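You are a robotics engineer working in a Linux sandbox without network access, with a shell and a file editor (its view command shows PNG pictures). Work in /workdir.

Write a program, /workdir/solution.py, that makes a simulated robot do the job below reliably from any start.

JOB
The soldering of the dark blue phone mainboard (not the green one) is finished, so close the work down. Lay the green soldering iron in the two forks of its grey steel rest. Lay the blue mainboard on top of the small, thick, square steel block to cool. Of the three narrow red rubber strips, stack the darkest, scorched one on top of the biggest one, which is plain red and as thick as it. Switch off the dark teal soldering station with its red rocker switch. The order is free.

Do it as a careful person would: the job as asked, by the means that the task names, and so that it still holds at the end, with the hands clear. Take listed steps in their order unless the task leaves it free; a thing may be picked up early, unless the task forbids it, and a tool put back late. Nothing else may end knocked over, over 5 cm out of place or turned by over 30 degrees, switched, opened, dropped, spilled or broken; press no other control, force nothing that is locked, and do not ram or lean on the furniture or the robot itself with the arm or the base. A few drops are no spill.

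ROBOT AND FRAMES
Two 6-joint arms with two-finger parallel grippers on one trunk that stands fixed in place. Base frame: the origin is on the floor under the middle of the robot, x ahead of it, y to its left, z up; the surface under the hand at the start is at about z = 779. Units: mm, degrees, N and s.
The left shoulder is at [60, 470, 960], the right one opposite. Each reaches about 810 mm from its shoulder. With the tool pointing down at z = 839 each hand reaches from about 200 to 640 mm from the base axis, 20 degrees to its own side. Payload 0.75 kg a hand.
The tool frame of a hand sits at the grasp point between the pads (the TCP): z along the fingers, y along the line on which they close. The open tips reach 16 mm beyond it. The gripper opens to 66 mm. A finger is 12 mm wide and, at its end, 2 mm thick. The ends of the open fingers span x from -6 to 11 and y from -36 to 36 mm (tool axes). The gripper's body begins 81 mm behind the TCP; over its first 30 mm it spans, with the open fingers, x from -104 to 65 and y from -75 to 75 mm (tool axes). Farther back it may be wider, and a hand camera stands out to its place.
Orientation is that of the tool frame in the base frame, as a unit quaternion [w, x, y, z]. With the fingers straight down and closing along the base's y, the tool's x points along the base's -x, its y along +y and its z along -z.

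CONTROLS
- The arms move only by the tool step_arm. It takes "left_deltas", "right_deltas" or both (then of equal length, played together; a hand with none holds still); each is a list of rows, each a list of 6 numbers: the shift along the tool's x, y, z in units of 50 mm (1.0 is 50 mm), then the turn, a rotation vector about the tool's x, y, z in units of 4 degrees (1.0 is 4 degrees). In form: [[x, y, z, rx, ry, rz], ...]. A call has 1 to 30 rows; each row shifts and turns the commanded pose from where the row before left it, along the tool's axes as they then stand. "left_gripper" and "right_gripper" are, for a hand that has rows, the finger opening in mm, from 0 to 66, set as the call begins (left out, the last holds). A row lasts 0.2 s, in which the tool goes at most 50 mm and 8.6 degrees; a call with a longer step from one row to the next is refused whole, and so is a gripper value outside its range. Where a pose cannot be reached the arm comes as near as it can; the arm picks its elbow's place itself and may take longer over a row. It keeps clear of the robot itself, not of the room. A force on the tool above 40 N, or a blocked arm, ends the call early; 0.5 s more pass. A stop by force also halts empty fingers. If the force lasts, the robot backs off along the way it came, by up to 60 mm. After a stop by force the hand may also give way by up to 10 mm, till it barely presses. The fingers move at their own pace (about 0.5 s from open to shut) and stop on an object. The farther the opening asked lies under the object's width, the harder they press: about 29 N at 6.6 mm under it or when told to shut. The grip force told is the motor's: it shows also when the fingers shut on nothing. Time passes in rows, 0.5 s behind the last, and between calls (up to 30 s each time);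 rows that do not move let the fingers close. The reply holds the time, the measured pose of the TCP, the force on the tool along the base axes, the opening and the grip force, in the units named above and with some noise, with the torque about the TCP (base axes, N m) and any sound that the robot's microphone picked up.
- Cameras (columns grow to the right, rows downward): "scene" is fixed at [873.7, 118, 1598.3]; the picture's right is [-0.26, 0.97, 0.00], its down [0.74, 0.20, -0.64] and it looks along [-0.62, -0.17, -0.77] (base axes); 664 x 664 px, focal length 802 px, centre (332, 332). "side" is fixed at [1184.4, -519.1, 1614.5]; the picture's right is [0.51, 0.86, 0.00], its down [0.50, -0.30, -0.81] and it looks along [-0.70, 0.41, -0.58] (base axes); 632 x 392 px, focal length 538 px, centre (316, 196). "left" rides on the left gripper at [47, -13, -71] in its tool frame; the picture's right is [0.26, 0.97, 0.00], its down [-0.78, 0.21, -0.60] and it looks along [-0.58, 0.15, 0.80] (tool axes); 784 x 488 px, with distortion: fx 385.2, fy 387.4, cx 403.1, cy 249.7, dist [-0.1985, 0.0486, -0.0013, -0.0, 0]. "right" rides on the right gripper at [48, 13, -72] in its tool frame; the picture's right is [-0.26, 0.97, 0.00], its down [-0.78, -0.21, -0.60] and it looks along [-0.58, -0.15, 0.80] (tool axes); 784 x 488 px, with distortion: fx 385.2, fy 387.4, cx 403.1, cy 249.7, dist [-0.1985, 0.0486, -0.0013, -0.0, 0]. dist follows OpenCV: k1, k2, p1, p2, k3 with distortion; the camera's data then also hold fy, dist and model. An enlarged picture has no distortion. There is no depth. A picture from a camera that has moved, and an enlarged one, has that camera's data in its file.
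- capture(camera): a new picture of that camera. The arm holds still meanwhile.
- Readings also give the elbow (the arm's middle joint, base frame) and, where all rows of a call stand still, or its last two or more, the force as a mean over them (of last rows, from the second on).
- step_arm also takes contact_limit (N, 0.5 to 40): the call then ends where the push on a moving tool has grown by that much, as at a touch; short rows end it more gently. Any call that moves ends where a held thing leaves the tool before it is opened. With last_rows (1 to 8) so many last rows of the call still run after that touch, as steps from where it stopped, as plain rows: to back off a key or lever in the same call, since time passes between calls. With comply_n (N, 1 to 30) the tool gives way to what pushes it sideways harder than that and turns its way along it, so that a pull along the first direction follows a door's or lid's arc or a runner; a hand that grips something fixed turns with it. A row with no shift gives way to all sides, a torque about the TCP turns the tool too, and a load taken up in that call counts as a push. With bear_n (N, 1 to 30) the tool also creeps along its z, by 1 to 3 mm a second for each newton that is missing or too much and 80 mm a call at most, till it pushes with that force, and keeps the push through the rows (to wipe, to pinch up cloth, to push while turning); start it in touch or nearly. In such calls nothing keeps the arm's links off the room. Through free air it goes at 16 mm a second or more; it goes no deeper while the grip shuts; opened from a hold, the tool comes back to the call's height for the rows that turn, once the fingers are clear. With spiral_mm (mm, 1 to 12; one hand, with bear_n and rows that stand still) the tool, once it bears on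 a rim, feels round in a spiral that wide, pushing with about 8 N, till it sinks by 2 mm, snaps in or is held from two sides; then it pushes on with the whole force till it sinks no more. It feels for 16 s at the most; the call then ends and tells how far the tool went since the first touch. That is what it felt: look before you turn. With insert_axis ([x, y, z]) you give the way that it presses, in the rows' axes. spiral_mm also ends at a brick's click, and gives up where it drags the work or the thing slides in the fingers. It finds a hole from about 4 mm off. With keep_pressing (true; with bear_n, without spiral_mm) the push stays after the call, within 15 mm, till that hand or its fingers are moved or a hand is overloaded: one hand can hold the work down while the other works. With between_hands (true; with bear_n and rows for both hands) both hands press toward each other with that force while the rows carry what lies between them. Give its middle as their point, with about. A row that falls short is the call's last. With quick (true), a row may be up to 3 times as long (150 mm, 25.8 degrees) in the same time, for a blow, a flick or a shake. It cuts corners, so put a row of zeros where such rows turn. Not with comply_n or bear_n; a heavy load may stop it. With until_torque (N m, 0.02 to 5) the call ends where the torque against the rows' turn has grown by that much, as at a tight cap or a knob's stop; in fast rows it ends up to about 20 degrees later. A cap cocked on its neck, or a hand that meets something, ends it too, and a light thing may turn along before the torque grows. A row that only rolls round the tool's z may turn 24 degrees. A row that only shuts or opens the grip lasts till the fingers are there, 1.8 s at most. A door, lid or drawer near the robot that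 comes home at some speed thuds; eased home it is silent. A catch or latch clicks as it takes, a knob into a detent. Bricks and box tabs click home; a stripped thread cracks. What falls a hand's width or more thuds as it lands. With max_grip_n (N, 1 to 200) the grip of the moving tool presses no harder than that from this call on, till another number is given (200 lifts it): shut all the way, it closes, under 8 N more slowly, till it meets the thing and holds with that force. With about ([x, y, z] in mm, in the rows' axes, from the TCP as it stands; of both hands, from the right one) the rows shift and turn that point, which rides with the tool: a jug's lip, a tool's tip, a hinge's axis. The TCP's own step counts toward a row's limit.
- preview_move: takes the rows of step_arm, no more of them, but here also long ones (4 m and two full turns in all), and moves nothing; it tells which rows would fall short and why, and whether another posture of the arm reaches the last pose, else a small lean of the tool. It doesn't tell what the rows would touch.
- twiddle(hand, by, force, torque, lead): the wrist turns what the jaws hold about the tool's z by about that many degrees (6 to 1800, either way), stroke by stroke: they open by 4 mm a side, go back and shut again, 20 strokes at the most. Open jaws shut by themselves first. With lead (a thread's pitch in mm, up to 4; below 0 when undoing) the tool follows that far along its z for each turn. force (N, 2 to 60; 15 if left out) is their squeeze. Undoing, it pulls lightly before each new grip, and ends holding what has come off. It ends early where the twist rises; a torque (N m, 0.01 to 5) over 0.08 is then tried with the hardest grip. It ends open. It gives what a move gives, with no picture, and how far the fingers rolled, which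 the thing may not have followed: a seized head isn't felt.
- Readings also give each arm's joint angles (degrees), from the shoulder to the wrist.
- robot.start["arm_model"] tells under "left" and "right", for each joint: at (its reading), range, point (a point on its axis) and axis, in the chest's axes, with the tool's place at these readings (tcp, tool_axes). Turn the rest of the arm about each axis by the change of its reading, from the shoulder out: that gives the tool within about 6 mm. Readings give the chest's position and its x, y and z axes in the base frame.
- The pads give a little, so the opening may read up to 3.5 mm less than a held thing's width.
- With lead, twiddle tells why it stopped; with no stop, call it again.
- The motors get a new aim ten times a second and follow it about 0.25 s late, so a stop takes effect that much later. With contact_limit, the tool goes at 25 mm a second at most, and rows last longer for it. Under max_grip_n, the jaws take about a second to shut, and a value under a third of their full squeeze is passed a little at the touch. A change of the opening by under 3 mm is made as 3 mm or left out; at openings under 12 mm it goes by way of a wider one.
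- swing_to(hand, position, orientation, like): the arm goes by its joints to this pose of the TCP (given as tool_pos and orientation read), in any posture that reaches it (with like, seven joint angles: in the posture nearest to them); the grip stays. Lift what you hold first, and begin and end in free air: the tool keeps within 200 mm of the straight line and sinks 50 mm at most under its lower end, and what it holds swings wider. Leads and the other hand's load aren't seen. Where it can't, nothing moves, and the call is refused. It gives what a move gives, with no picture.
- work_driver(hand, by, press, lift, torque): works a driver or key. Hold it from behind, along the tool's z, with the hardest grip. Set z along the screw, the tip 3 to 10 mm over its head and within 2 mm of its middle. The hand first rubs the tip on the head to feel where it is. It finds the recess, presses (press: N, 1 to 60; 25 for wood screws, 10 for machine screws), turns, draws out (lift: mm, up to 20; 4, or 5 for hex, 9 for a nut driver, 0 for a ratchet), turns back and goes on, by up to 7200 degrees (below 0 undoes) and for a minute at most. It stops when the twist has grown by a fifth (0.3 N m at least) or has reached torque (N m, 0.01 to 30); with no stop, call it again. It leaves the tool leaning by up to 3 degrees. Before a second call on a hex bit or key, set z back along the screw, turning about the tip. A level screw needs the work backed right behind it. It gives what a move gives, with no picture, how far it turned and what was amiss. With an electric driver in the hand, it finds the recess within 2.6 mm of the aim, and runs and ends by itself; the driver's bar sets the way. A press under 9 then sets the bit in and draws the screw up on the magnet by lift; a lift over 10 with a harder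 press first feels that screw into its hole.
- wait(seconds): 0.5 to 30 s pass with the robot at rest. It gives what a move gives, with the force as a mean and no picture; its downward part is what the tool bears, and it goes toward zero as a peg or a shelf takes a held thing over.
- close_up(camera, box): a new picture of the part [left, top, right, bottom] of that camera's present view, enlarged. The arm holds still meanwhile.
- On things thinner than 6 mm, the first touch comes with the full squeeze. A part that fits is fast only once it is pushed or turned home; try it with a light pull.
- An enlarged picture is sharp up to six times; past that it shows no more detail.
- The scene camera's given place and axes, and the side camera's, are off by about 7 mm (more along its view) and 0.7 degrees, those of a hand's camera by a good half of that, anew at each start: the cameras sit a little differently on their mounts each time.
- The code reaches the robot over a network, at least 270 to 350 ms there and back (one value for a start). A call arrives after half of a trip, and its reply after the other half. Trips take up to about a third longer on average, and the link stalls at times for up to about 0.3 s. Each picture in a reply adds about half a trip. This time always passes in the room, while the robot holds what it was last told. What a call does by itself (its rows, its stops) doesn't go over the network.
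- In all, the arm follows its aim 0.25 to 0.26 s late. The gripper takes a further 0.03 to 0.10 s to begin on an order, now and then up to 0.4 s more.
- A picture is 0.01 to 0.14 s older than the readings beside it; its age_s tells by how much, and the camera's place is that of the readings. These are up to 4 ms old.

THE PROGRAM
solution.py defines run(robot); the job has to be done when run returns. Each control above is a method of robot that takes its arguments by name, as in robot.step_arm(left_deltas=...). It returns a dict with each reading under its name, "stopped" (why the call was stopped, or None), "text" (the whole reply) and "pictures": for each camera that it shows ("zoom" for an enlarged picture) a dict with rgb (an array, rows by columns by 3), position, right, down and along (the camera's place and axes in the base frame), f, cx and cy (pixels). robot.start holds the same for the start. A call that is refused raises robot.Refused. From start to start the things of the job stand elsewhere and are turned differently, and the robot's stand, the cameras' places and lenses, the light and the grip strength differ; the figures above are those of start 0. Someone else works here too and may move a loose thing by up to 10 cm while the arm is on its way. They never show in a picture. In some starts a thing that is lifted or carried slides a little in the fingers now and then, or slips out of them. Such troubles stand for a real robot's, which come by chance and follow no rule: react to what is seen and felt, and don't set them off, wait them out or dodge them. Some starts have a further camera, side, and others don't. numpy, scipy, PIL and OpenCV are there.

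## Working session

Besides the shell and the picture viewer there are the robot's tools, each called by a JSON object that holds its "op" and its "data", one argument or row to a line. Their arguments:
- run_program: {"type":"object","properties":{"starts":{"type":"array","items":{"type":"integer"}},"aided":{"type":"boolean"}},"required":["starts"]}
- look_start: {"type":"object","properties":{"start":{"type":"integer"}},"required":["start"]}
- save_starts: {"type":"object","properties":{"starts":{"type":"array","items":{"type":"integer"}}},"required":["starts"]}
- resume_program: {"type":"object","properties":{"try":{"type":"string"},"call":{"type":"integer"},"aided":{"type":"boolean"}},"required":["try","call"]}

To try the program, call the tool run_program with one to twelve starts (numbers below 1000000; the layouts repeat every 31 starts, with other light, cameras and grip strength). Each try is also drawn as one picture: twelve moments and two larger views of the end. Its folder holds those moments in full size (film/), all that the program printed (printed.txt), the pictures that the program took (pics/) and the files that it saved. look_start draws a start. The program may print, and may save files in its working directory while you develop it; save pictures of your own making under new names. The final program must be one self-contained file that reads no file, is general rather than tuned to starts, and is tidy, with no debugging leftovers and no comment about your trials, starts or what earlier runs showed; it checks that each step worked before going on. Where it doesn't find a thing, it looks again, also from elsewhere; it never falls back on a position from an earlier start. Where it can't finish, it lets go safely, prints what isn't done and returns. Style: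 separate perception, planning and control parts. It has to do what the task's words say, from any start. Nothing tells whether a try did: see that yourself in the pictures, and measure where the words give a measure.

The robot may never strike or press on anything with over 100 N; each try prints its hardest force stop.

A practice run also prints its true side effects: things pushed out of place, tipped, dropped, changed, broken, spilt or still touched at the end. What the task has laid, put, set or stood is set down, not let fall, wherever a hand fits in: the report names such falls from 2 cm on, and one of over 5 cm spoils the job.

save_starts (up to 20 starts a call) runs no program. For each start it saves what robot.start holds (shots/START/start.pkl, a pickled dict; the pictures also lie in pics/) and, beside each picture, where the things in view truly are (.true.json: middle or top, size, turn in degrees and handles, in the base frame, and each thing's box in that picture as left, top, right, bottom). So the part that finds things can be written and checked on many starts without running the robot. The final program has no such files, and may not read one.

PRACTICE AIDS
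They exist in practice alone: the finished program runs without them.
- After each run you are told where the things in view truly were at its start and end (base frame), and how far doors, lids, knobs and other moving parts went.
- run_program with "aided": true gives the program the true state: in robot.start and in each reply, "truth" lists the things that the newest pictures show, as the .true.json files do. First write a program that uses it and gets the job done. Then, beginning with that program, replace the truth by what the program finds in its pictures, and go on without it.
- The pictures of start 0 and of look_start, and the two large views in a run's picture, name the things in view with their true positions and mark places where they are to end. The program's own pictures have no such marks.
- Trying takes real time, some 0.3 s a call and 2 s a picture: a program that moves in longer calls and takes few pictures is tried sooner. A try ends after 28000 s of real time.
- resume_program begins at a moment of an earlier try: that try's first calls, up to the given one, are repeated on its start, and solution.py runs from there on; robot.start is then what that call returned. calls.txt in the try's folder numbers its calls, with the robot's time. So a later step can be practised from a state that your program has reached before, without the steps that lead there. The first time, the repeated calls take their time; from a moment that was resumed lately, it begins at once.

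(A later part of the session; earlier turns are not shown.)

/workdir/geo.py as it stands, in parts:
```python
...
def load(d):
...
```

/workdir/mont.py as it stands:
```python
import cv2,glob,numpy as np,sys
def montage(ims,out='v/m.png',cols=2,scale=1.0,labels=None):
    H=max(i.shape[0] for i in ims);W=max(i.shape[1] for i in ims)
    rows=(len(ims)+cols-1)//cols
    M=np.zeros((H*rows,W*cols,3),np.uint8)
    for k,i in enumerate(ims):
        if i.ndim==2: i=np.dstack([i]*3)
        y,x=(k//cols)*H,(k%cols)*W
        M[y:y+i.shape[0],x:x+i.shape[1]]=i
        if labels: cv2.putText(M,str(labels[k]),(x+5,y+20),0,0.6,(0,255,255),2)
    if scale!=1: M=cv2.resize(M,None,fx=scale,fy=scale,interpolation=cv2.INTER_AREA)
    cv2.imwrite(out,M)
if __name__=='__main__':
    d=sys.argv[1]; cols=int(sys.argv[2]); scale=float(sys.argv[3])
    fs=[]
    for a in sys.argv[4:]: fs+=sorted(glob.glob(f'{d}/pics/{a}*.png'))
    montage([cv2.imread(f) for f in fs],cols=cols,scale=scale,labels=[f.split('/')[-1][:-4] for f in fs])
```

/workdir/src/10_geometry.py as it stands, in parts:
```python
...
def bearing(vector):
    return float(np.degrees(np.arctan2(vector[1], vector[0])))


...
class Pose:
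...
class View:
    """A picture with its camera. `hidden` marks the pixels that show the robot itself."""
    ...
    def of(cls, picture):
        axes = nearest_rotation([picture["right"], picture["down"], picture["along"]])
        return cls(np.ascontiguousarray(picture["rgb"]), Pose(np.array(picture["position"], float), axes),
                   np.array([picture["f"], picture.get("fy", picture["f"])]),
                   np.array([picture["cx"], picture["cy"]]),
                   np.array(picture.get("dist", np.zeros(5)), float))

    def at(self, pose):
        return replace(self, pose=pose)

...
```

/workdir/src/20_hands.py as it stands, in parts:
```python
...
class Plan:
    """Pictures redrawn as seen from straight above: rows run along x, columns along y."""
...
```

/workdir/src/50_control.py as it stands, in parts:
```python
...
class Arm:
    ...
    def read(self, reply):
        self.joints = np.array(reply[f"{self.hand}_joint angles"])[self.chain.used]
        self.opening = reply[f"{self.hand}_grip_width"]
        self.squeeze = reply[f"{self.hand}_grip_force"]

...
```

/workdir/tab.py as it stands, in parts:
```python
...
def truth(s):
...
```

View /workdir/v/a.png

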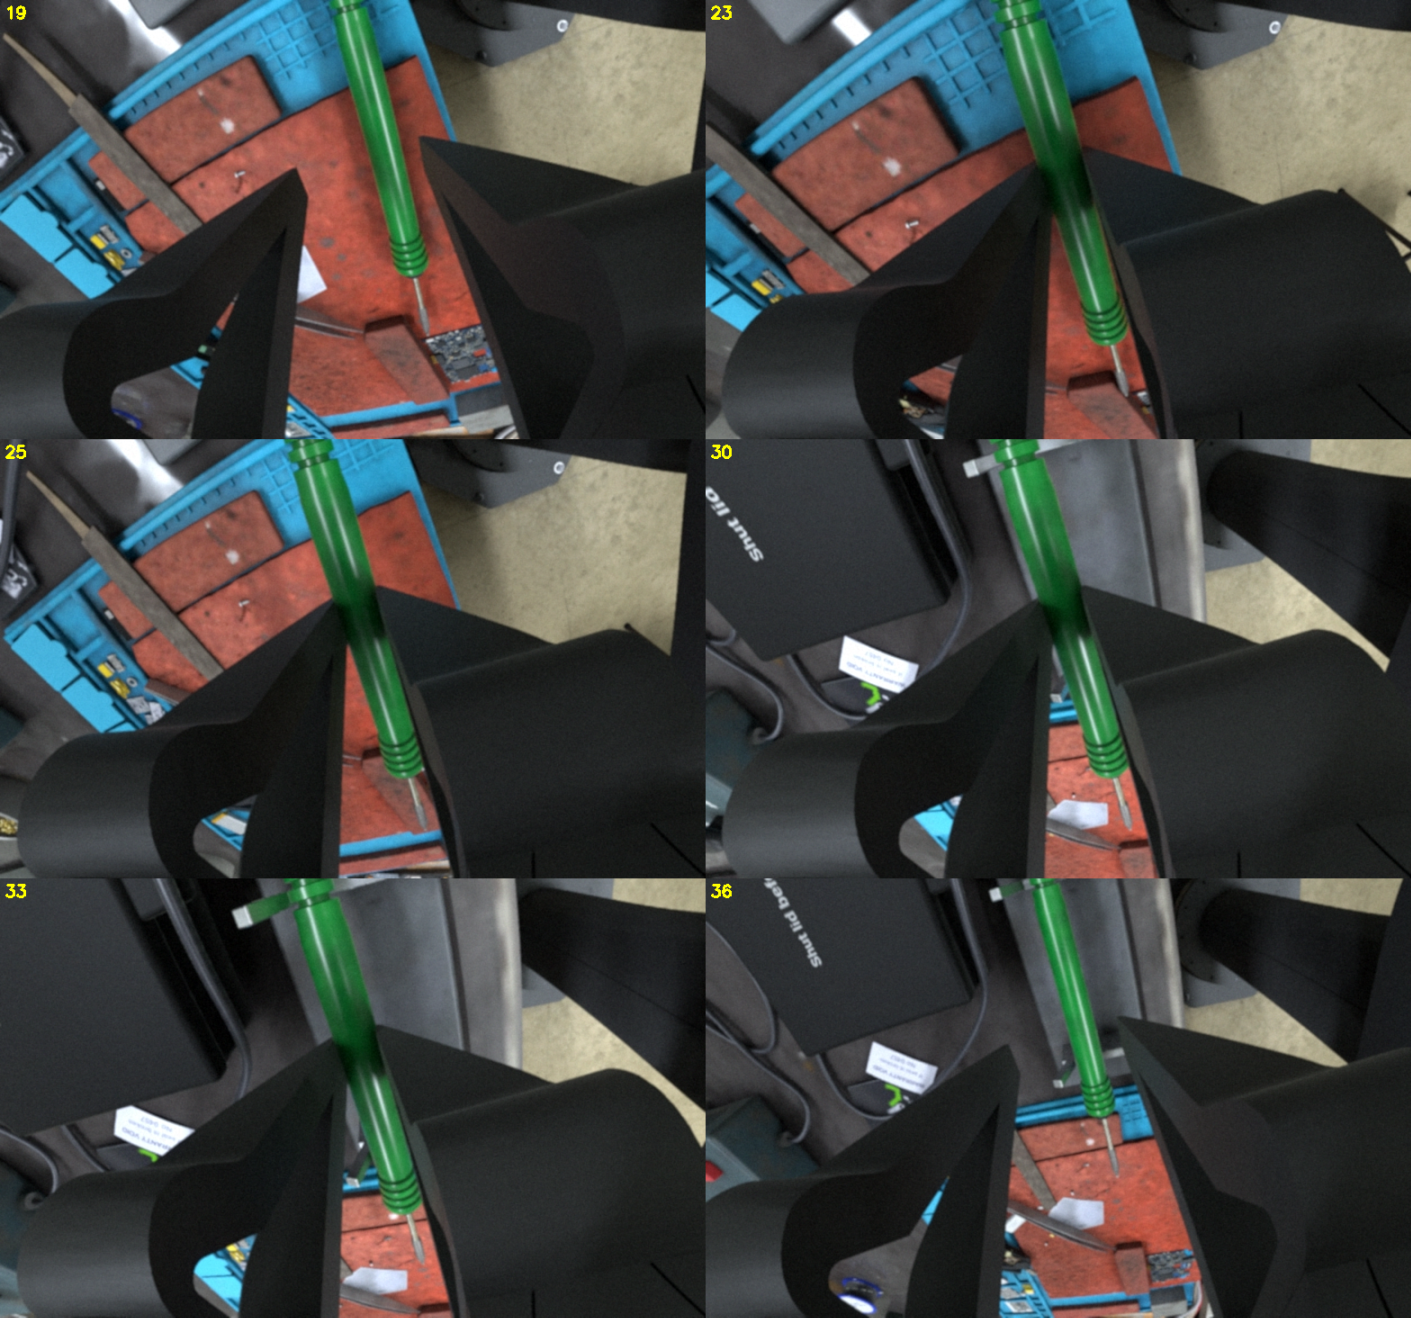

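View /workdir/v/b.png

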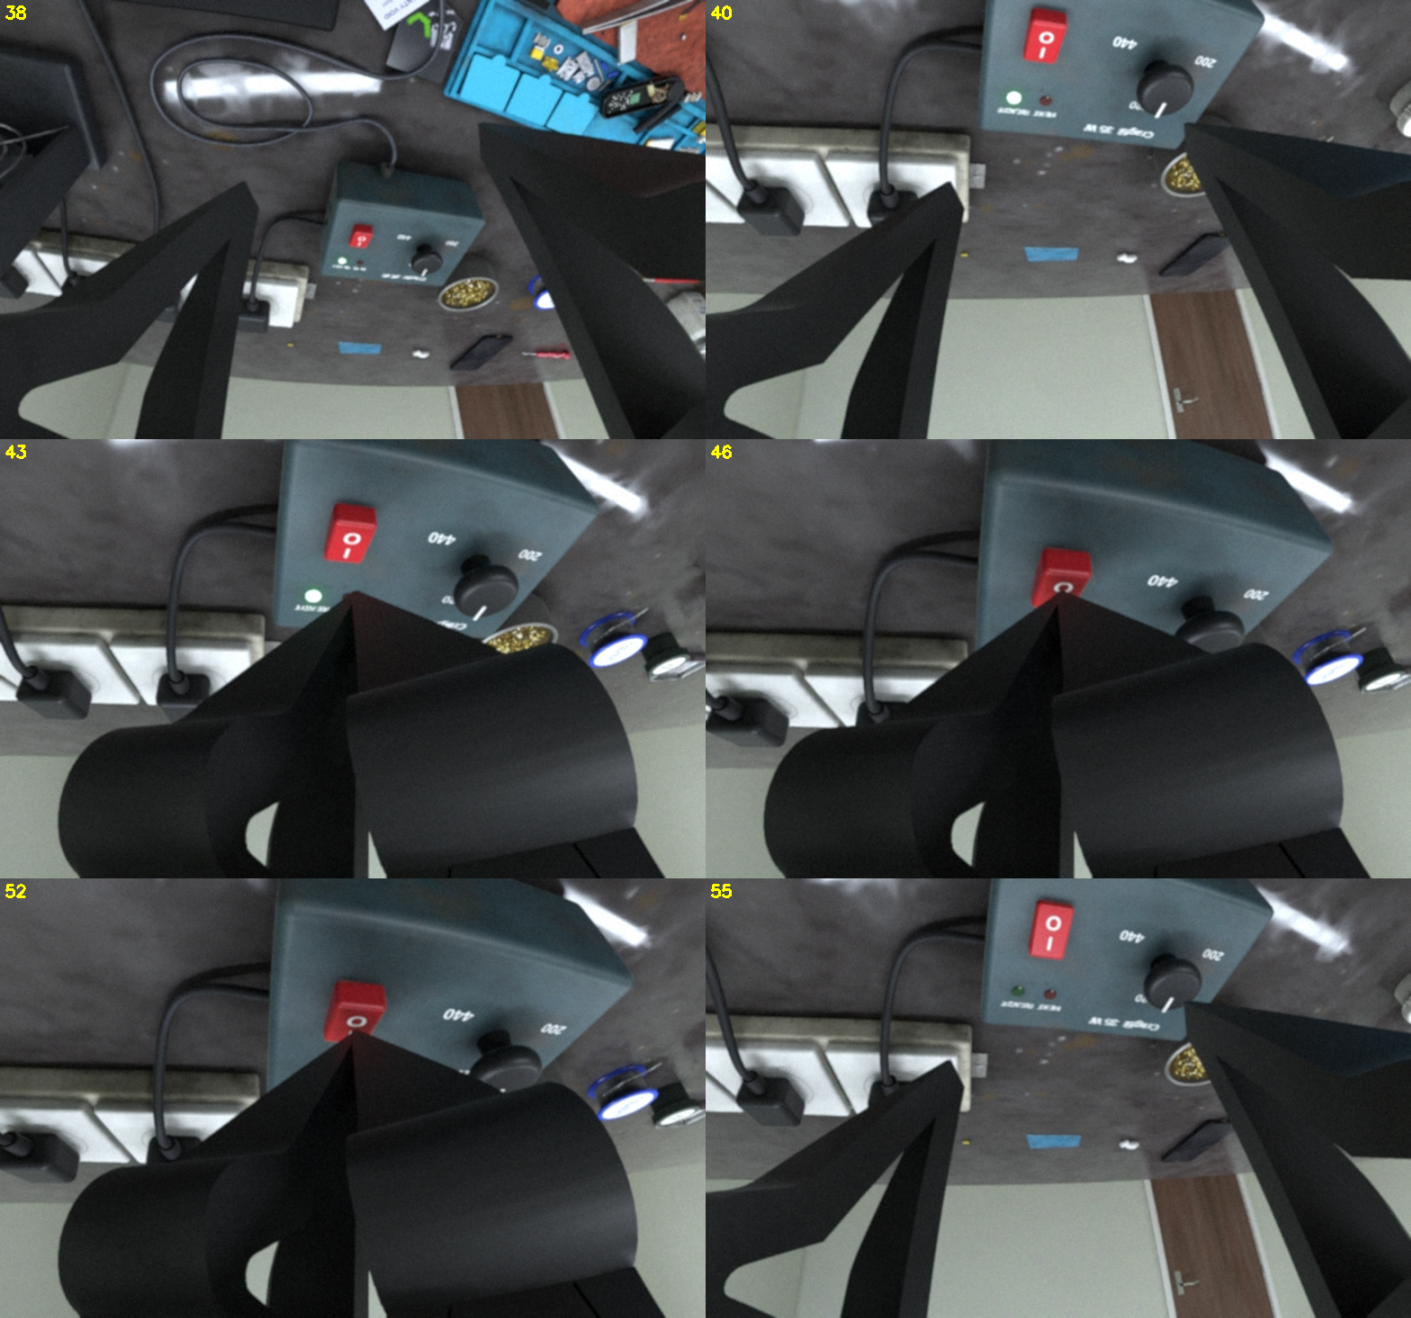

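View /workdir/v/c.png

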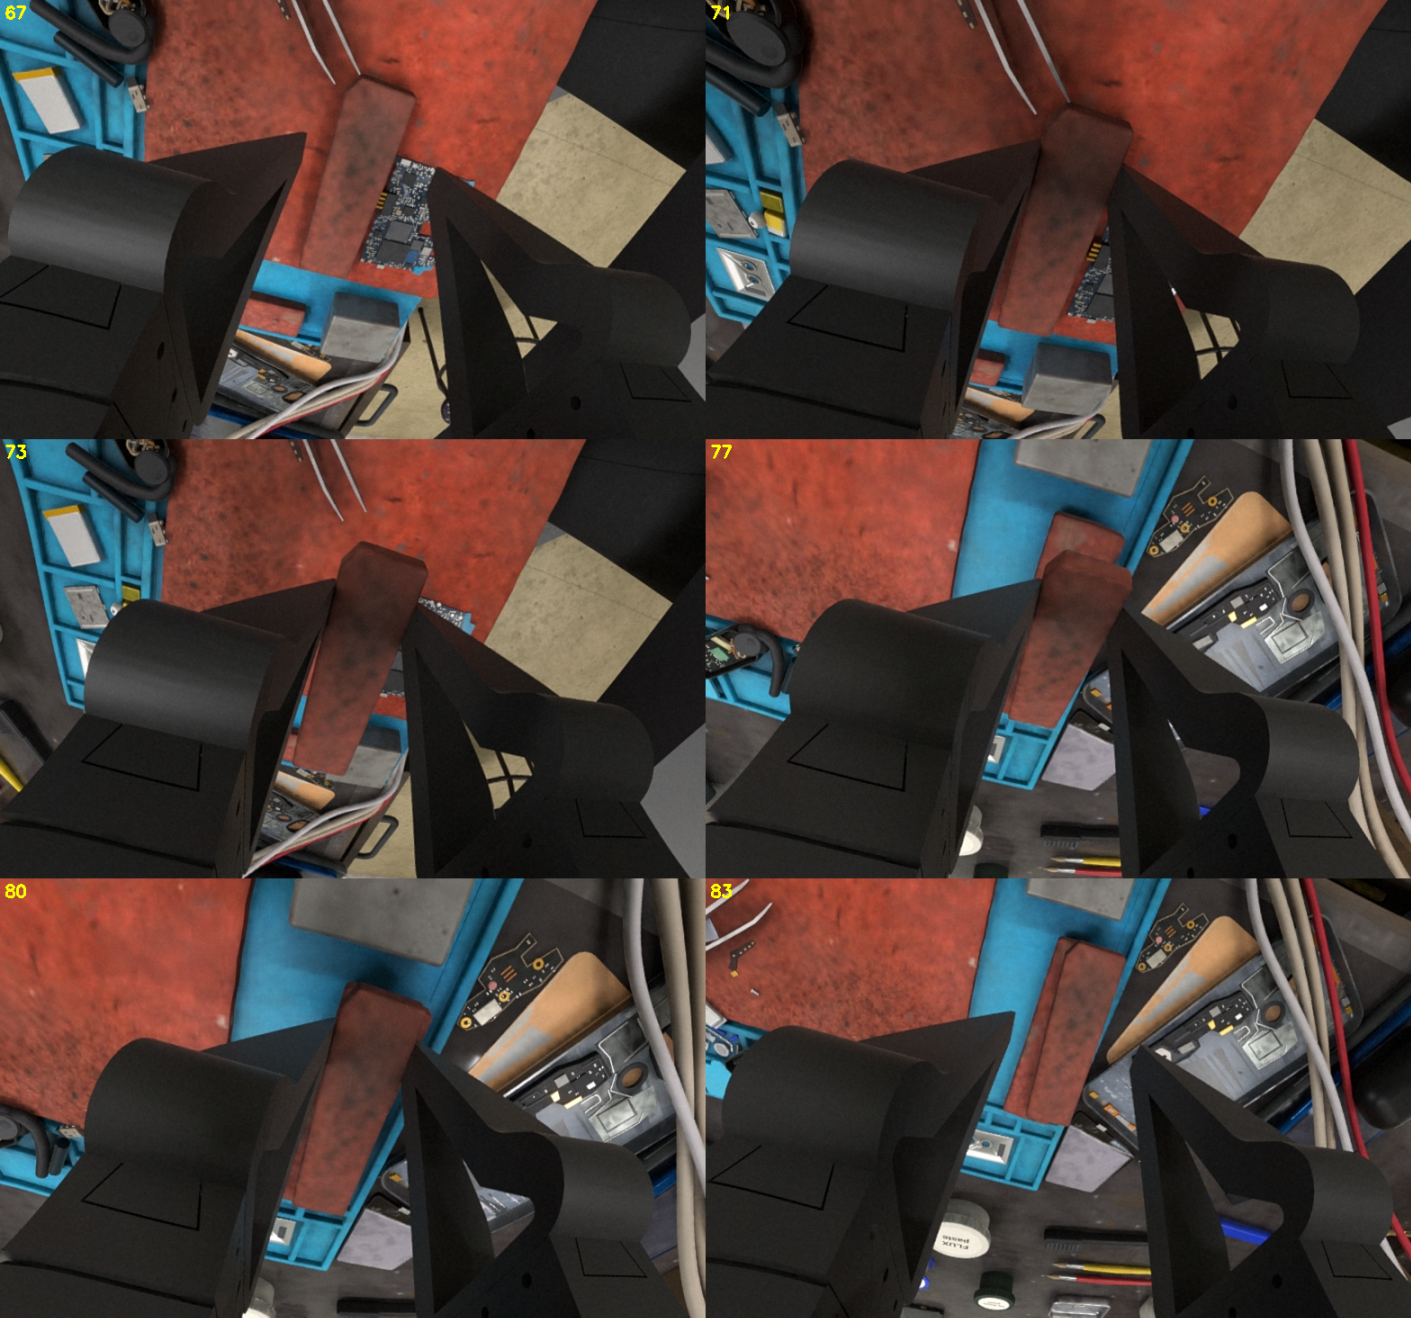

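```bash
cd /workdir && python3 - <<'E'
from geo import load
L,P=load('runs/007_start0')
for i in (45,47,53,54,81): print(i,L[i][0],{k:v for k,v in L[i][1].items() if 'deltas' not in k}); print(L[i][2]['text'][:900]); print()
print(L[53][2].keys())
E
cat > dev.py <<'E'
import glob,sys,time,pickle,os
exec(''.join(open(f).read() for f in sorted(glob.glob('/workdir/src/[1234]*.py'))))
from geo import load
from mont import montage
np.set_printoptions(linewidth=200,suppress=True,precision=1)
def views005(s):
    L,P=load(f'runs/005_start{s}'); sp,cams=pickle.load(open(f'cams{s}.pkl','rb')); out=[]
    for i,h,pose,hid in cams:
        p=[p for p in P if p['i']==i and p['cam']==h][0]; v=View.of(p['pic']).at(Pose(**pose)); v.hidden=hid; out.append((i,h,v))
    return out
E
python3 - <<'E'
import os; os.chdir('/workdir')
exec(open('dev.py').read())
for i,h,v in views005(1): print(i,h,v.pose.p.round(),round(bearing(v.pose.R[:,2])))
E
```

```text
45 step_arm {}
time: 81.2
left_tool_pos: [251.4, 624.7, 1117.0]
left_orientation: [0.003, -0.001, 1.0, -0.008]
left_ft_force: [-0.4, -1.0, -0.9]
left_ft_torque: [-0.01, 0.03, -0.01]
left_grip_width: 65.9
left_grip_force: 0.0
left_joint angles: [-39.7, -20.2, 0.0, 99.7, 0.9, 100.8, -39.4]
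left_elbow: [23.1, 439.9, 1262.0]
right_tool_pos: [605.0, -114.9, 855.5]
right_orientation: [0.226, -0.23, 0.945, 0.056]
right_ft_force: [-5.0, -3.3, 7.0]
right_ft_torque: [-0.15, 0.39, -0.02]
right_grip_width: 0.0
right_grip_force: 22.2
right_joint angles: [34.0, 50.5, 0.0, 53.2, -3.8, 49.7, 8.4]
right_elbow: [283.0, -319.0, 1105.1]
right joints allow a turn about the tool's z of: [160.0, -180.0]
chest position: [-0.2, 0.1, 959.9]
chest axes: [[1.0, 0.0, 0.0001], [0.0, 1.0, 0.0], [-0.0001, 0.0, 1.0]]

47 step_arm {}
time: 83.3
left_tool_pos: [251.4, 624.7, 1117.0]
left_orientation: [0.003, -0.001, 1.0, -0.008]
left_ft_force: [-0.5, -1.9, -0.5]
left_ft_torque: [-0.02, -0.02, 0.05]
left_grip_width: 65.9
left_grip_force: 0.0
left_joint angles: [-39.7, -20.2, 0.0, 99.7, 0.9, 100.8, -39.4]
left_elbow: [23.1, 439.9, 1262.0]
right_tool_pos: [606.3, -114.5, 855.3]
right_orientation: [0.229, -0.231, 0.944, 0.055]
right_ft_force: [13.3, 9.5, 11.6]
right_ft_torque: [-0.27, 0.55, -0.08]
right_grip_width: 0.0
right_grip_force: 22.5
right_joint angles: [34.0, 50.5, 0.0, 53.3, -4.0, 49.1, 8.4]
right_elbow: [283.0, -319.0, 1105.1]
right joints allow a turn about the tool's z of: [160.0, -180.0]
chest position: [-0.3, 0.1, 959.9]
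chest axes: [[1.0, 0.0, 0.0002], [0.0, 1.0, 0.0], [-0.0002, 0.0, 1.0]]

53 step_arm {}
time: 91.9
left_tool_pos: [251.4, 624.7, 1116.9]
left_orientation: [0.003, -0.001, 1.0, -0.008]
left_ft_force: [0.4, -0.7, 0.1]
left_ft_torque: [-0.03, -0.01, 0.0]
left_grip_width: 65.9
left_grip_force: 0.1
left_joint angles: [-39.7, -20.2, 0.0, 99.7, 0.9, 100.8, -39.4]
left_elbow: [23.1, 439.9, 1262.0]
right_tool_pos: [604.2, -116.1, 897.8]
right_orientation: [0.22, -0.231, 0.946, 0.053]
right_ft_force: [-3.8, -1.9, -10.0]
right_ft_torque: [0.37, -0.3, -0.03]
right_grip_width: 0.0
right_grip_force: 22.6
right_joint angles: [33.9, 48.5, 0.0, 48.5, -3.5, 57.1, 7.7]
right_elbow: [279.0, -322.0, 1114.1]
right joints allow a turn about the tool's z of: [160.0, -180.0]
chest position: [-0.1, 0.1, 959.9]
chest axes: [[1.0, 0.0, 0.0], [0.0, 1.0, 0.0], [0.0, 0.0, 1.0]]
heard: click

54 step_arm {'right_gripper': 66.0, 'max_grip_n': 200.0}
time: 93.6
left_tool_pos: [251.4, 624.7, 1116.9]
left_orientation: [0.003, -0.001, 1.0, -0.008]
left_ft_force: [-0.6, -0.7, -0.8]
left_mean force: [-0.4, -0.39, -0.22]
left_ft_torque: [-0.04, -0.05, 0.04]
left_grip_width: 65.9
left_grip_force: 0.0
left_joint angles: [-39.7, -20.2, 0.0, 99.7, 0.9, 100.8, -39.4]
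left_elbow: [23.1, 439.9, 1262.0]
right_tool_pos: [604.3, -115.9, 900.7]
right_orientation: [0.219, -0.231, 0.946, 0.054]
right_ft_force: [-4.8, -2.9, -8.7]
right_mean force: [-4.62, -2.38, -9.05]
right_ft_torque: [0.36, -0.3, -0.04]
right_grip_width: 65.9
right_grip_force: 0.1
right_joint angles: [33.9, 48.4, 0.0, 48.1, -3.3, 57.6, 7.6]
right_elbow: [279.1, -323.2, 1113.9]
right joints allow a turn about the tool's z of: [160.0, -180.0]
chest position: [-0.1, 0.1, 959.9]
chest axes: [[1.0, 0.0, 0.0], [0.0, 1.0, 0.0], [0.0, 0.0, 1.0]]

81 step_arm {'left_gripper': 40.0, 'max_grip_n': 200.0}
time: 148.7
left_tool_pos: [384.6, 232.8, 805.3]
left_orientation: [-0.03, -0.005, 0.999, -0.015]
left_ft_force: [-4.8, 2.6, 1.8]
left_mean force: [-4.66, 2.01, 3.97]
left_ft_torque: [-0.09, -0.15, 0.01]
left_grip_width: 40.2
left_grip_force: 0.1
left_joint angles: [34.5, 25.7, 0.0, 106.0, 4.4, 50.2, 32.2]
left_elbow: [212.0, 366.1, 1204.1]
right_tool_pos: [330.6, -456.3, 1054.8]
right_orientation: [0.024, 0.009, 1.0, -0.002]
right_ft_force: [2.8, 0.3, -0.9]
right_mean force: [2.84, 0.29, -0.25]
right_ft_torque: [0.0, -0.03, -0.01]
right_grip_width: 65.9
right_grip_force: 0.0
right_joint angles: [3.2, -18.3, 0.0, 110.1, -0.4, 85.6, 4.1]
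right_elbow: [22.1, -472.0, 1264.0]
left joints allow a turn about the tool's z of: [200.0, -140.0]
chest position: [-0.1, 0.1, 959.9]
chest axes: [[1.0, 0.0, 0.0], [0.0, 1.0, 0.0], [0.0, 0.0, 1.0]]

dict_keys(['stopped', 'text', 'time', 'left_tool_pos', 'left_orientation', 'left_ft_force', 'left_ft_torque', 'left_grip_width', 'left_grip_force', 'left_joint angles', 'left_elbow', 'right_tool_pos', 'right_orientation', 'right_ft_force', 'right_ft_torque', 'right_grip_width', 'right_grip_force', 'right_joint angles', 'right_elbow', "right joints allow a turn about the tool's z of", 'chest position', 'chest axes', 'heard', 'truth', 'pictures'])
0 right [ 275. -102. 1128.] -18
9 right [ 300. -186. 1070.] -42
11 right [ 299.  -47. 1069.] -42
13 right [ 298.   12. 1070.] -43
15 right [ 248. -129.  963.] 59
17 right [ 238. -140.  931.] 60
19 right [ 238. -139.  915.] 60
21 right [ 237. -142.  962.] 59
23 right [ 278. -280.  970.] 71
25 right [ 277. -280.  938.] 71
27 right [ 242. -252.  966.] 27
29 right [ 396. -190. 1026.] 6
31 right [ 438. -209.  951.] 18
33 right [ 459. -210.  912.] 18
0 left [ 280.  123. 1134.] 20
37 left [ 329.  159. 1076.] 52
39 left [ 333.   44. 1078.] 53
41 left [297. 106. 962.] -74
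43 left [297. 101. 932.] -73
45 left [297. 101. 909.] -73
47 left [261. 138. 944.] -73
49 left [260. 139. 916.] -72
51 left [263. 220. 948.] -73
53 left [263. 221. 925.] -71
55 left [317. 202. 959.] -28
57 left [346. 161. 952.] 19
59 left [349. 160. 919.] 19
```

```bash
cd /workdir && python3 - <<'E'
exec(open('dev.py').read())
ims=[];lab=[]
for s in (1,2,7):
    V={i:v for i,h,v in views005(s)}
    for i in (9,27,37):
        p=Plan.of([V[i]],[180,720,-400,380],788,1.5,reach=520); ims.append(p.rgb[::-1,::-1,::-1].copy()); lab.append(f'{s}:{i}')
montage(ims,cols=3,labels=lab)
E
```

```text
(no output)
```

View /workdir/v/m.png

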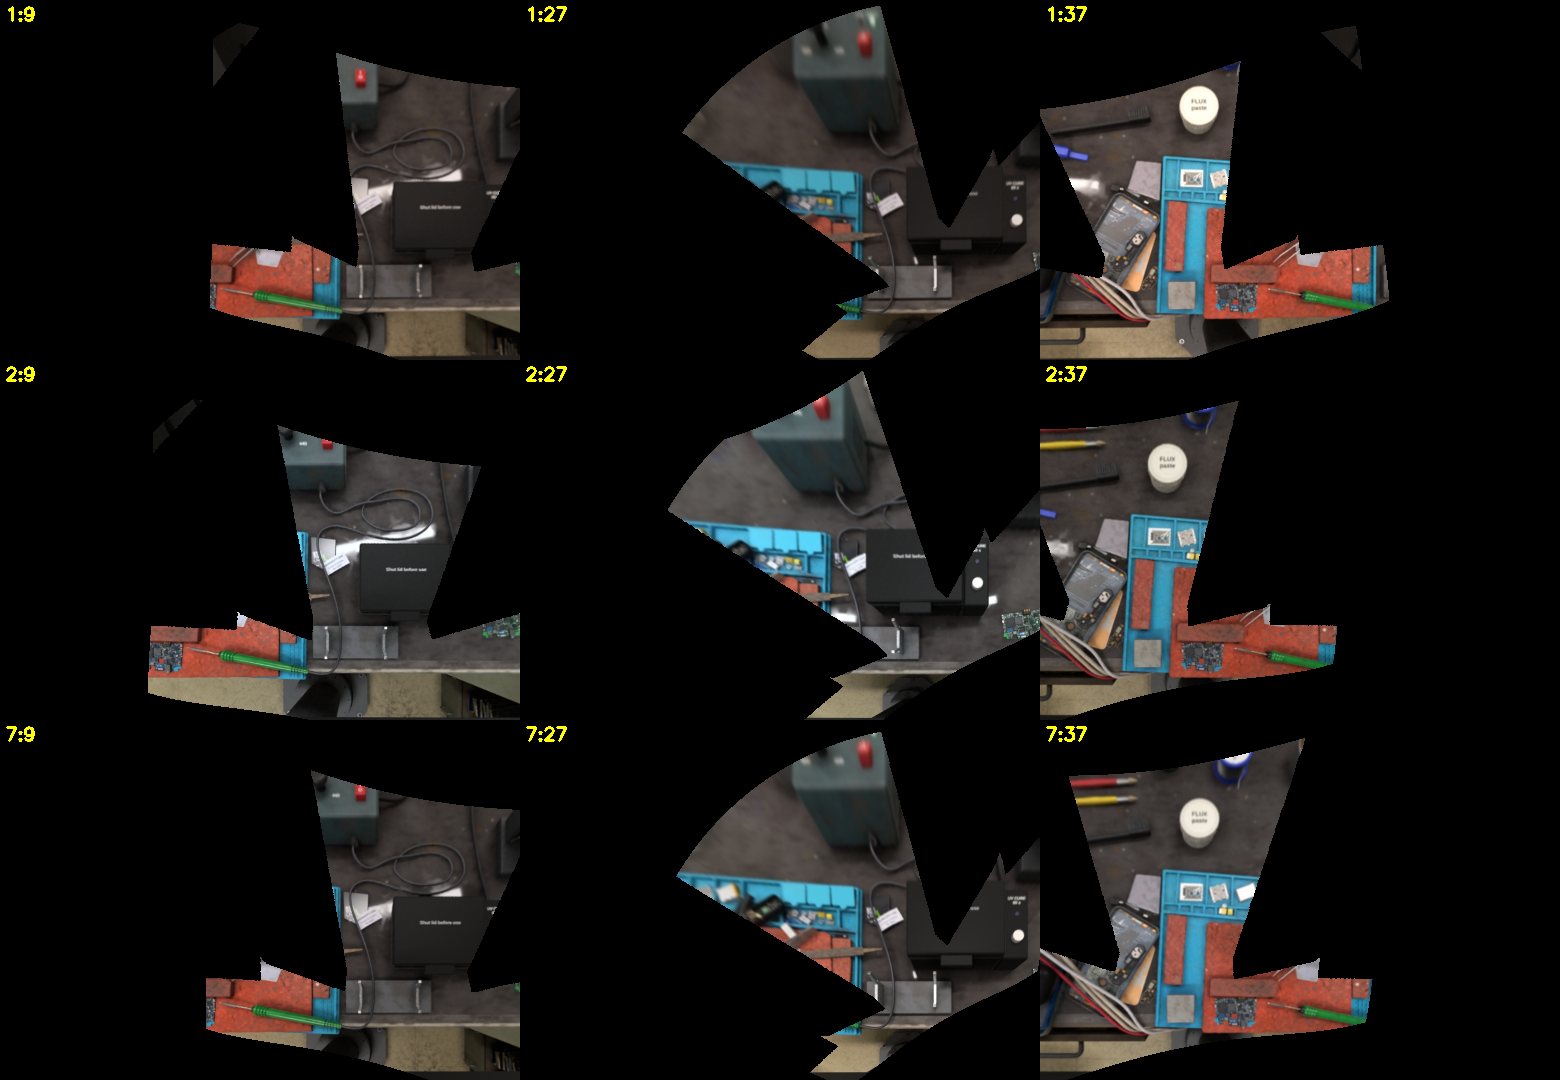

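```bash
cd /workdir && cat >> dev.py <<'E'
def scene005(s):
    L,P=load(f'runs/005_start{s}'); sp,cams=pickle.load(open(f'cams{s}.pkl','rb'))
    return [View.of(p['pic']).at(Pose(**sp)) for p in P if p['cam']=='scene' and p['i']>0]
OFF={0:(0,0),1:(-50,-50),2:(-50,0),7:(-50,-50),16:(-50,0),27:(-50,0)}
def top(p): return p.rgb[::-1,::-1,::-1].copy()
E
python3 - <<'E'
exec(open('dev.py').read())
from tab import truth
ims=[];lab=[]
for s in (0,1,2,7,16,27):
    o=np.array(truth(s)['soldering iron']['centre'][:2])-[321,3]; print(s,o)
    p=Plan.of(scene005(s),[270+o[0],500+o[0],-250+o[1],280+o[1]],792,0.7); ims.append(top(p)); lab.append(s)
montage(ims,cols=2,labels=lab)
E
```

```text
0 [0. 0.]
1 [-50. -50.]
2 [-50.   0.]
7 [-50. -50.]
16 [-50.   0.]
27 [-50.   0.]
```

View /workdir/v/m.png

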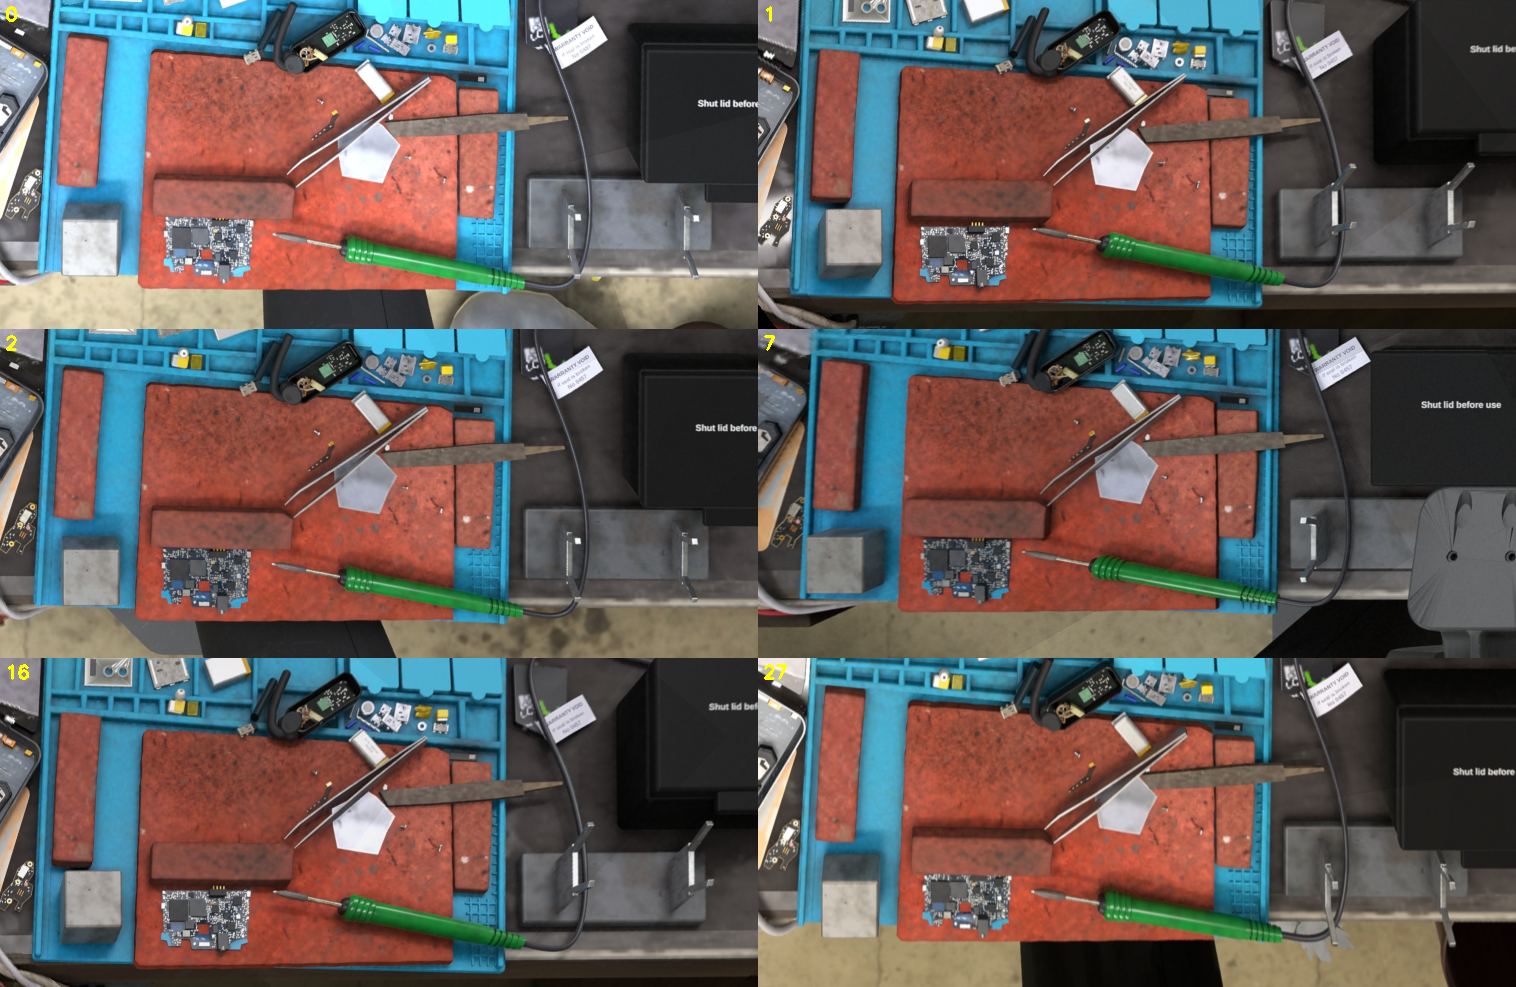

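```bash
cd /workdir && python3 - <<'E'
exec(open('dev.py').read())
V={i:v for i,h,v in views005(2)}; S=scene005(2)
def grid(p):
    im=top(p); H,W=im.shape[:2]
    for x in np.arange(np.ceil(p.corner[0]/10)*10,p.corner[0]+H*p.cell,10):
        r=int(round(H-1-(x-p.corner[0])/p.cell)); cv2.line(im,(0,r),(8,r),(0,255,255)); cv2.putText(im,str(int(x)),(9,r+4),0,0.35,(0,255,255))
    for y in np.arange(np.ceil(p.corner[1]/10)*10,p.corner[1]+W*p.cell,10):
        c=int(round(W-1-(y-p.corner[1])/p.cell)); cv2.line(im,(c,0),(c,8),(0,255,255)); cv2.putText(im,str(int(y)),(c-12,20),0,0.35,(0,255,255))
    return im
ims=[grid(Plan.of([V[41]],[235,340,65,195],796,0.25)),grid(Plan.of([V[47]],[235,340,65,195],790,0.25)),grid(Plan.of(S,[235,340,65,195],790,0.25)),
 grid(Plan.of([V[37]],[305,430,160,290],790,0.25)),grid(Plan.of(S,[305,430,160,290],790,0.25)),grid(Plan.of([V[51]],[235,340,160,290],803,0.25))]
montage(ims,cols=3)
E
```

```text
(no output)
```

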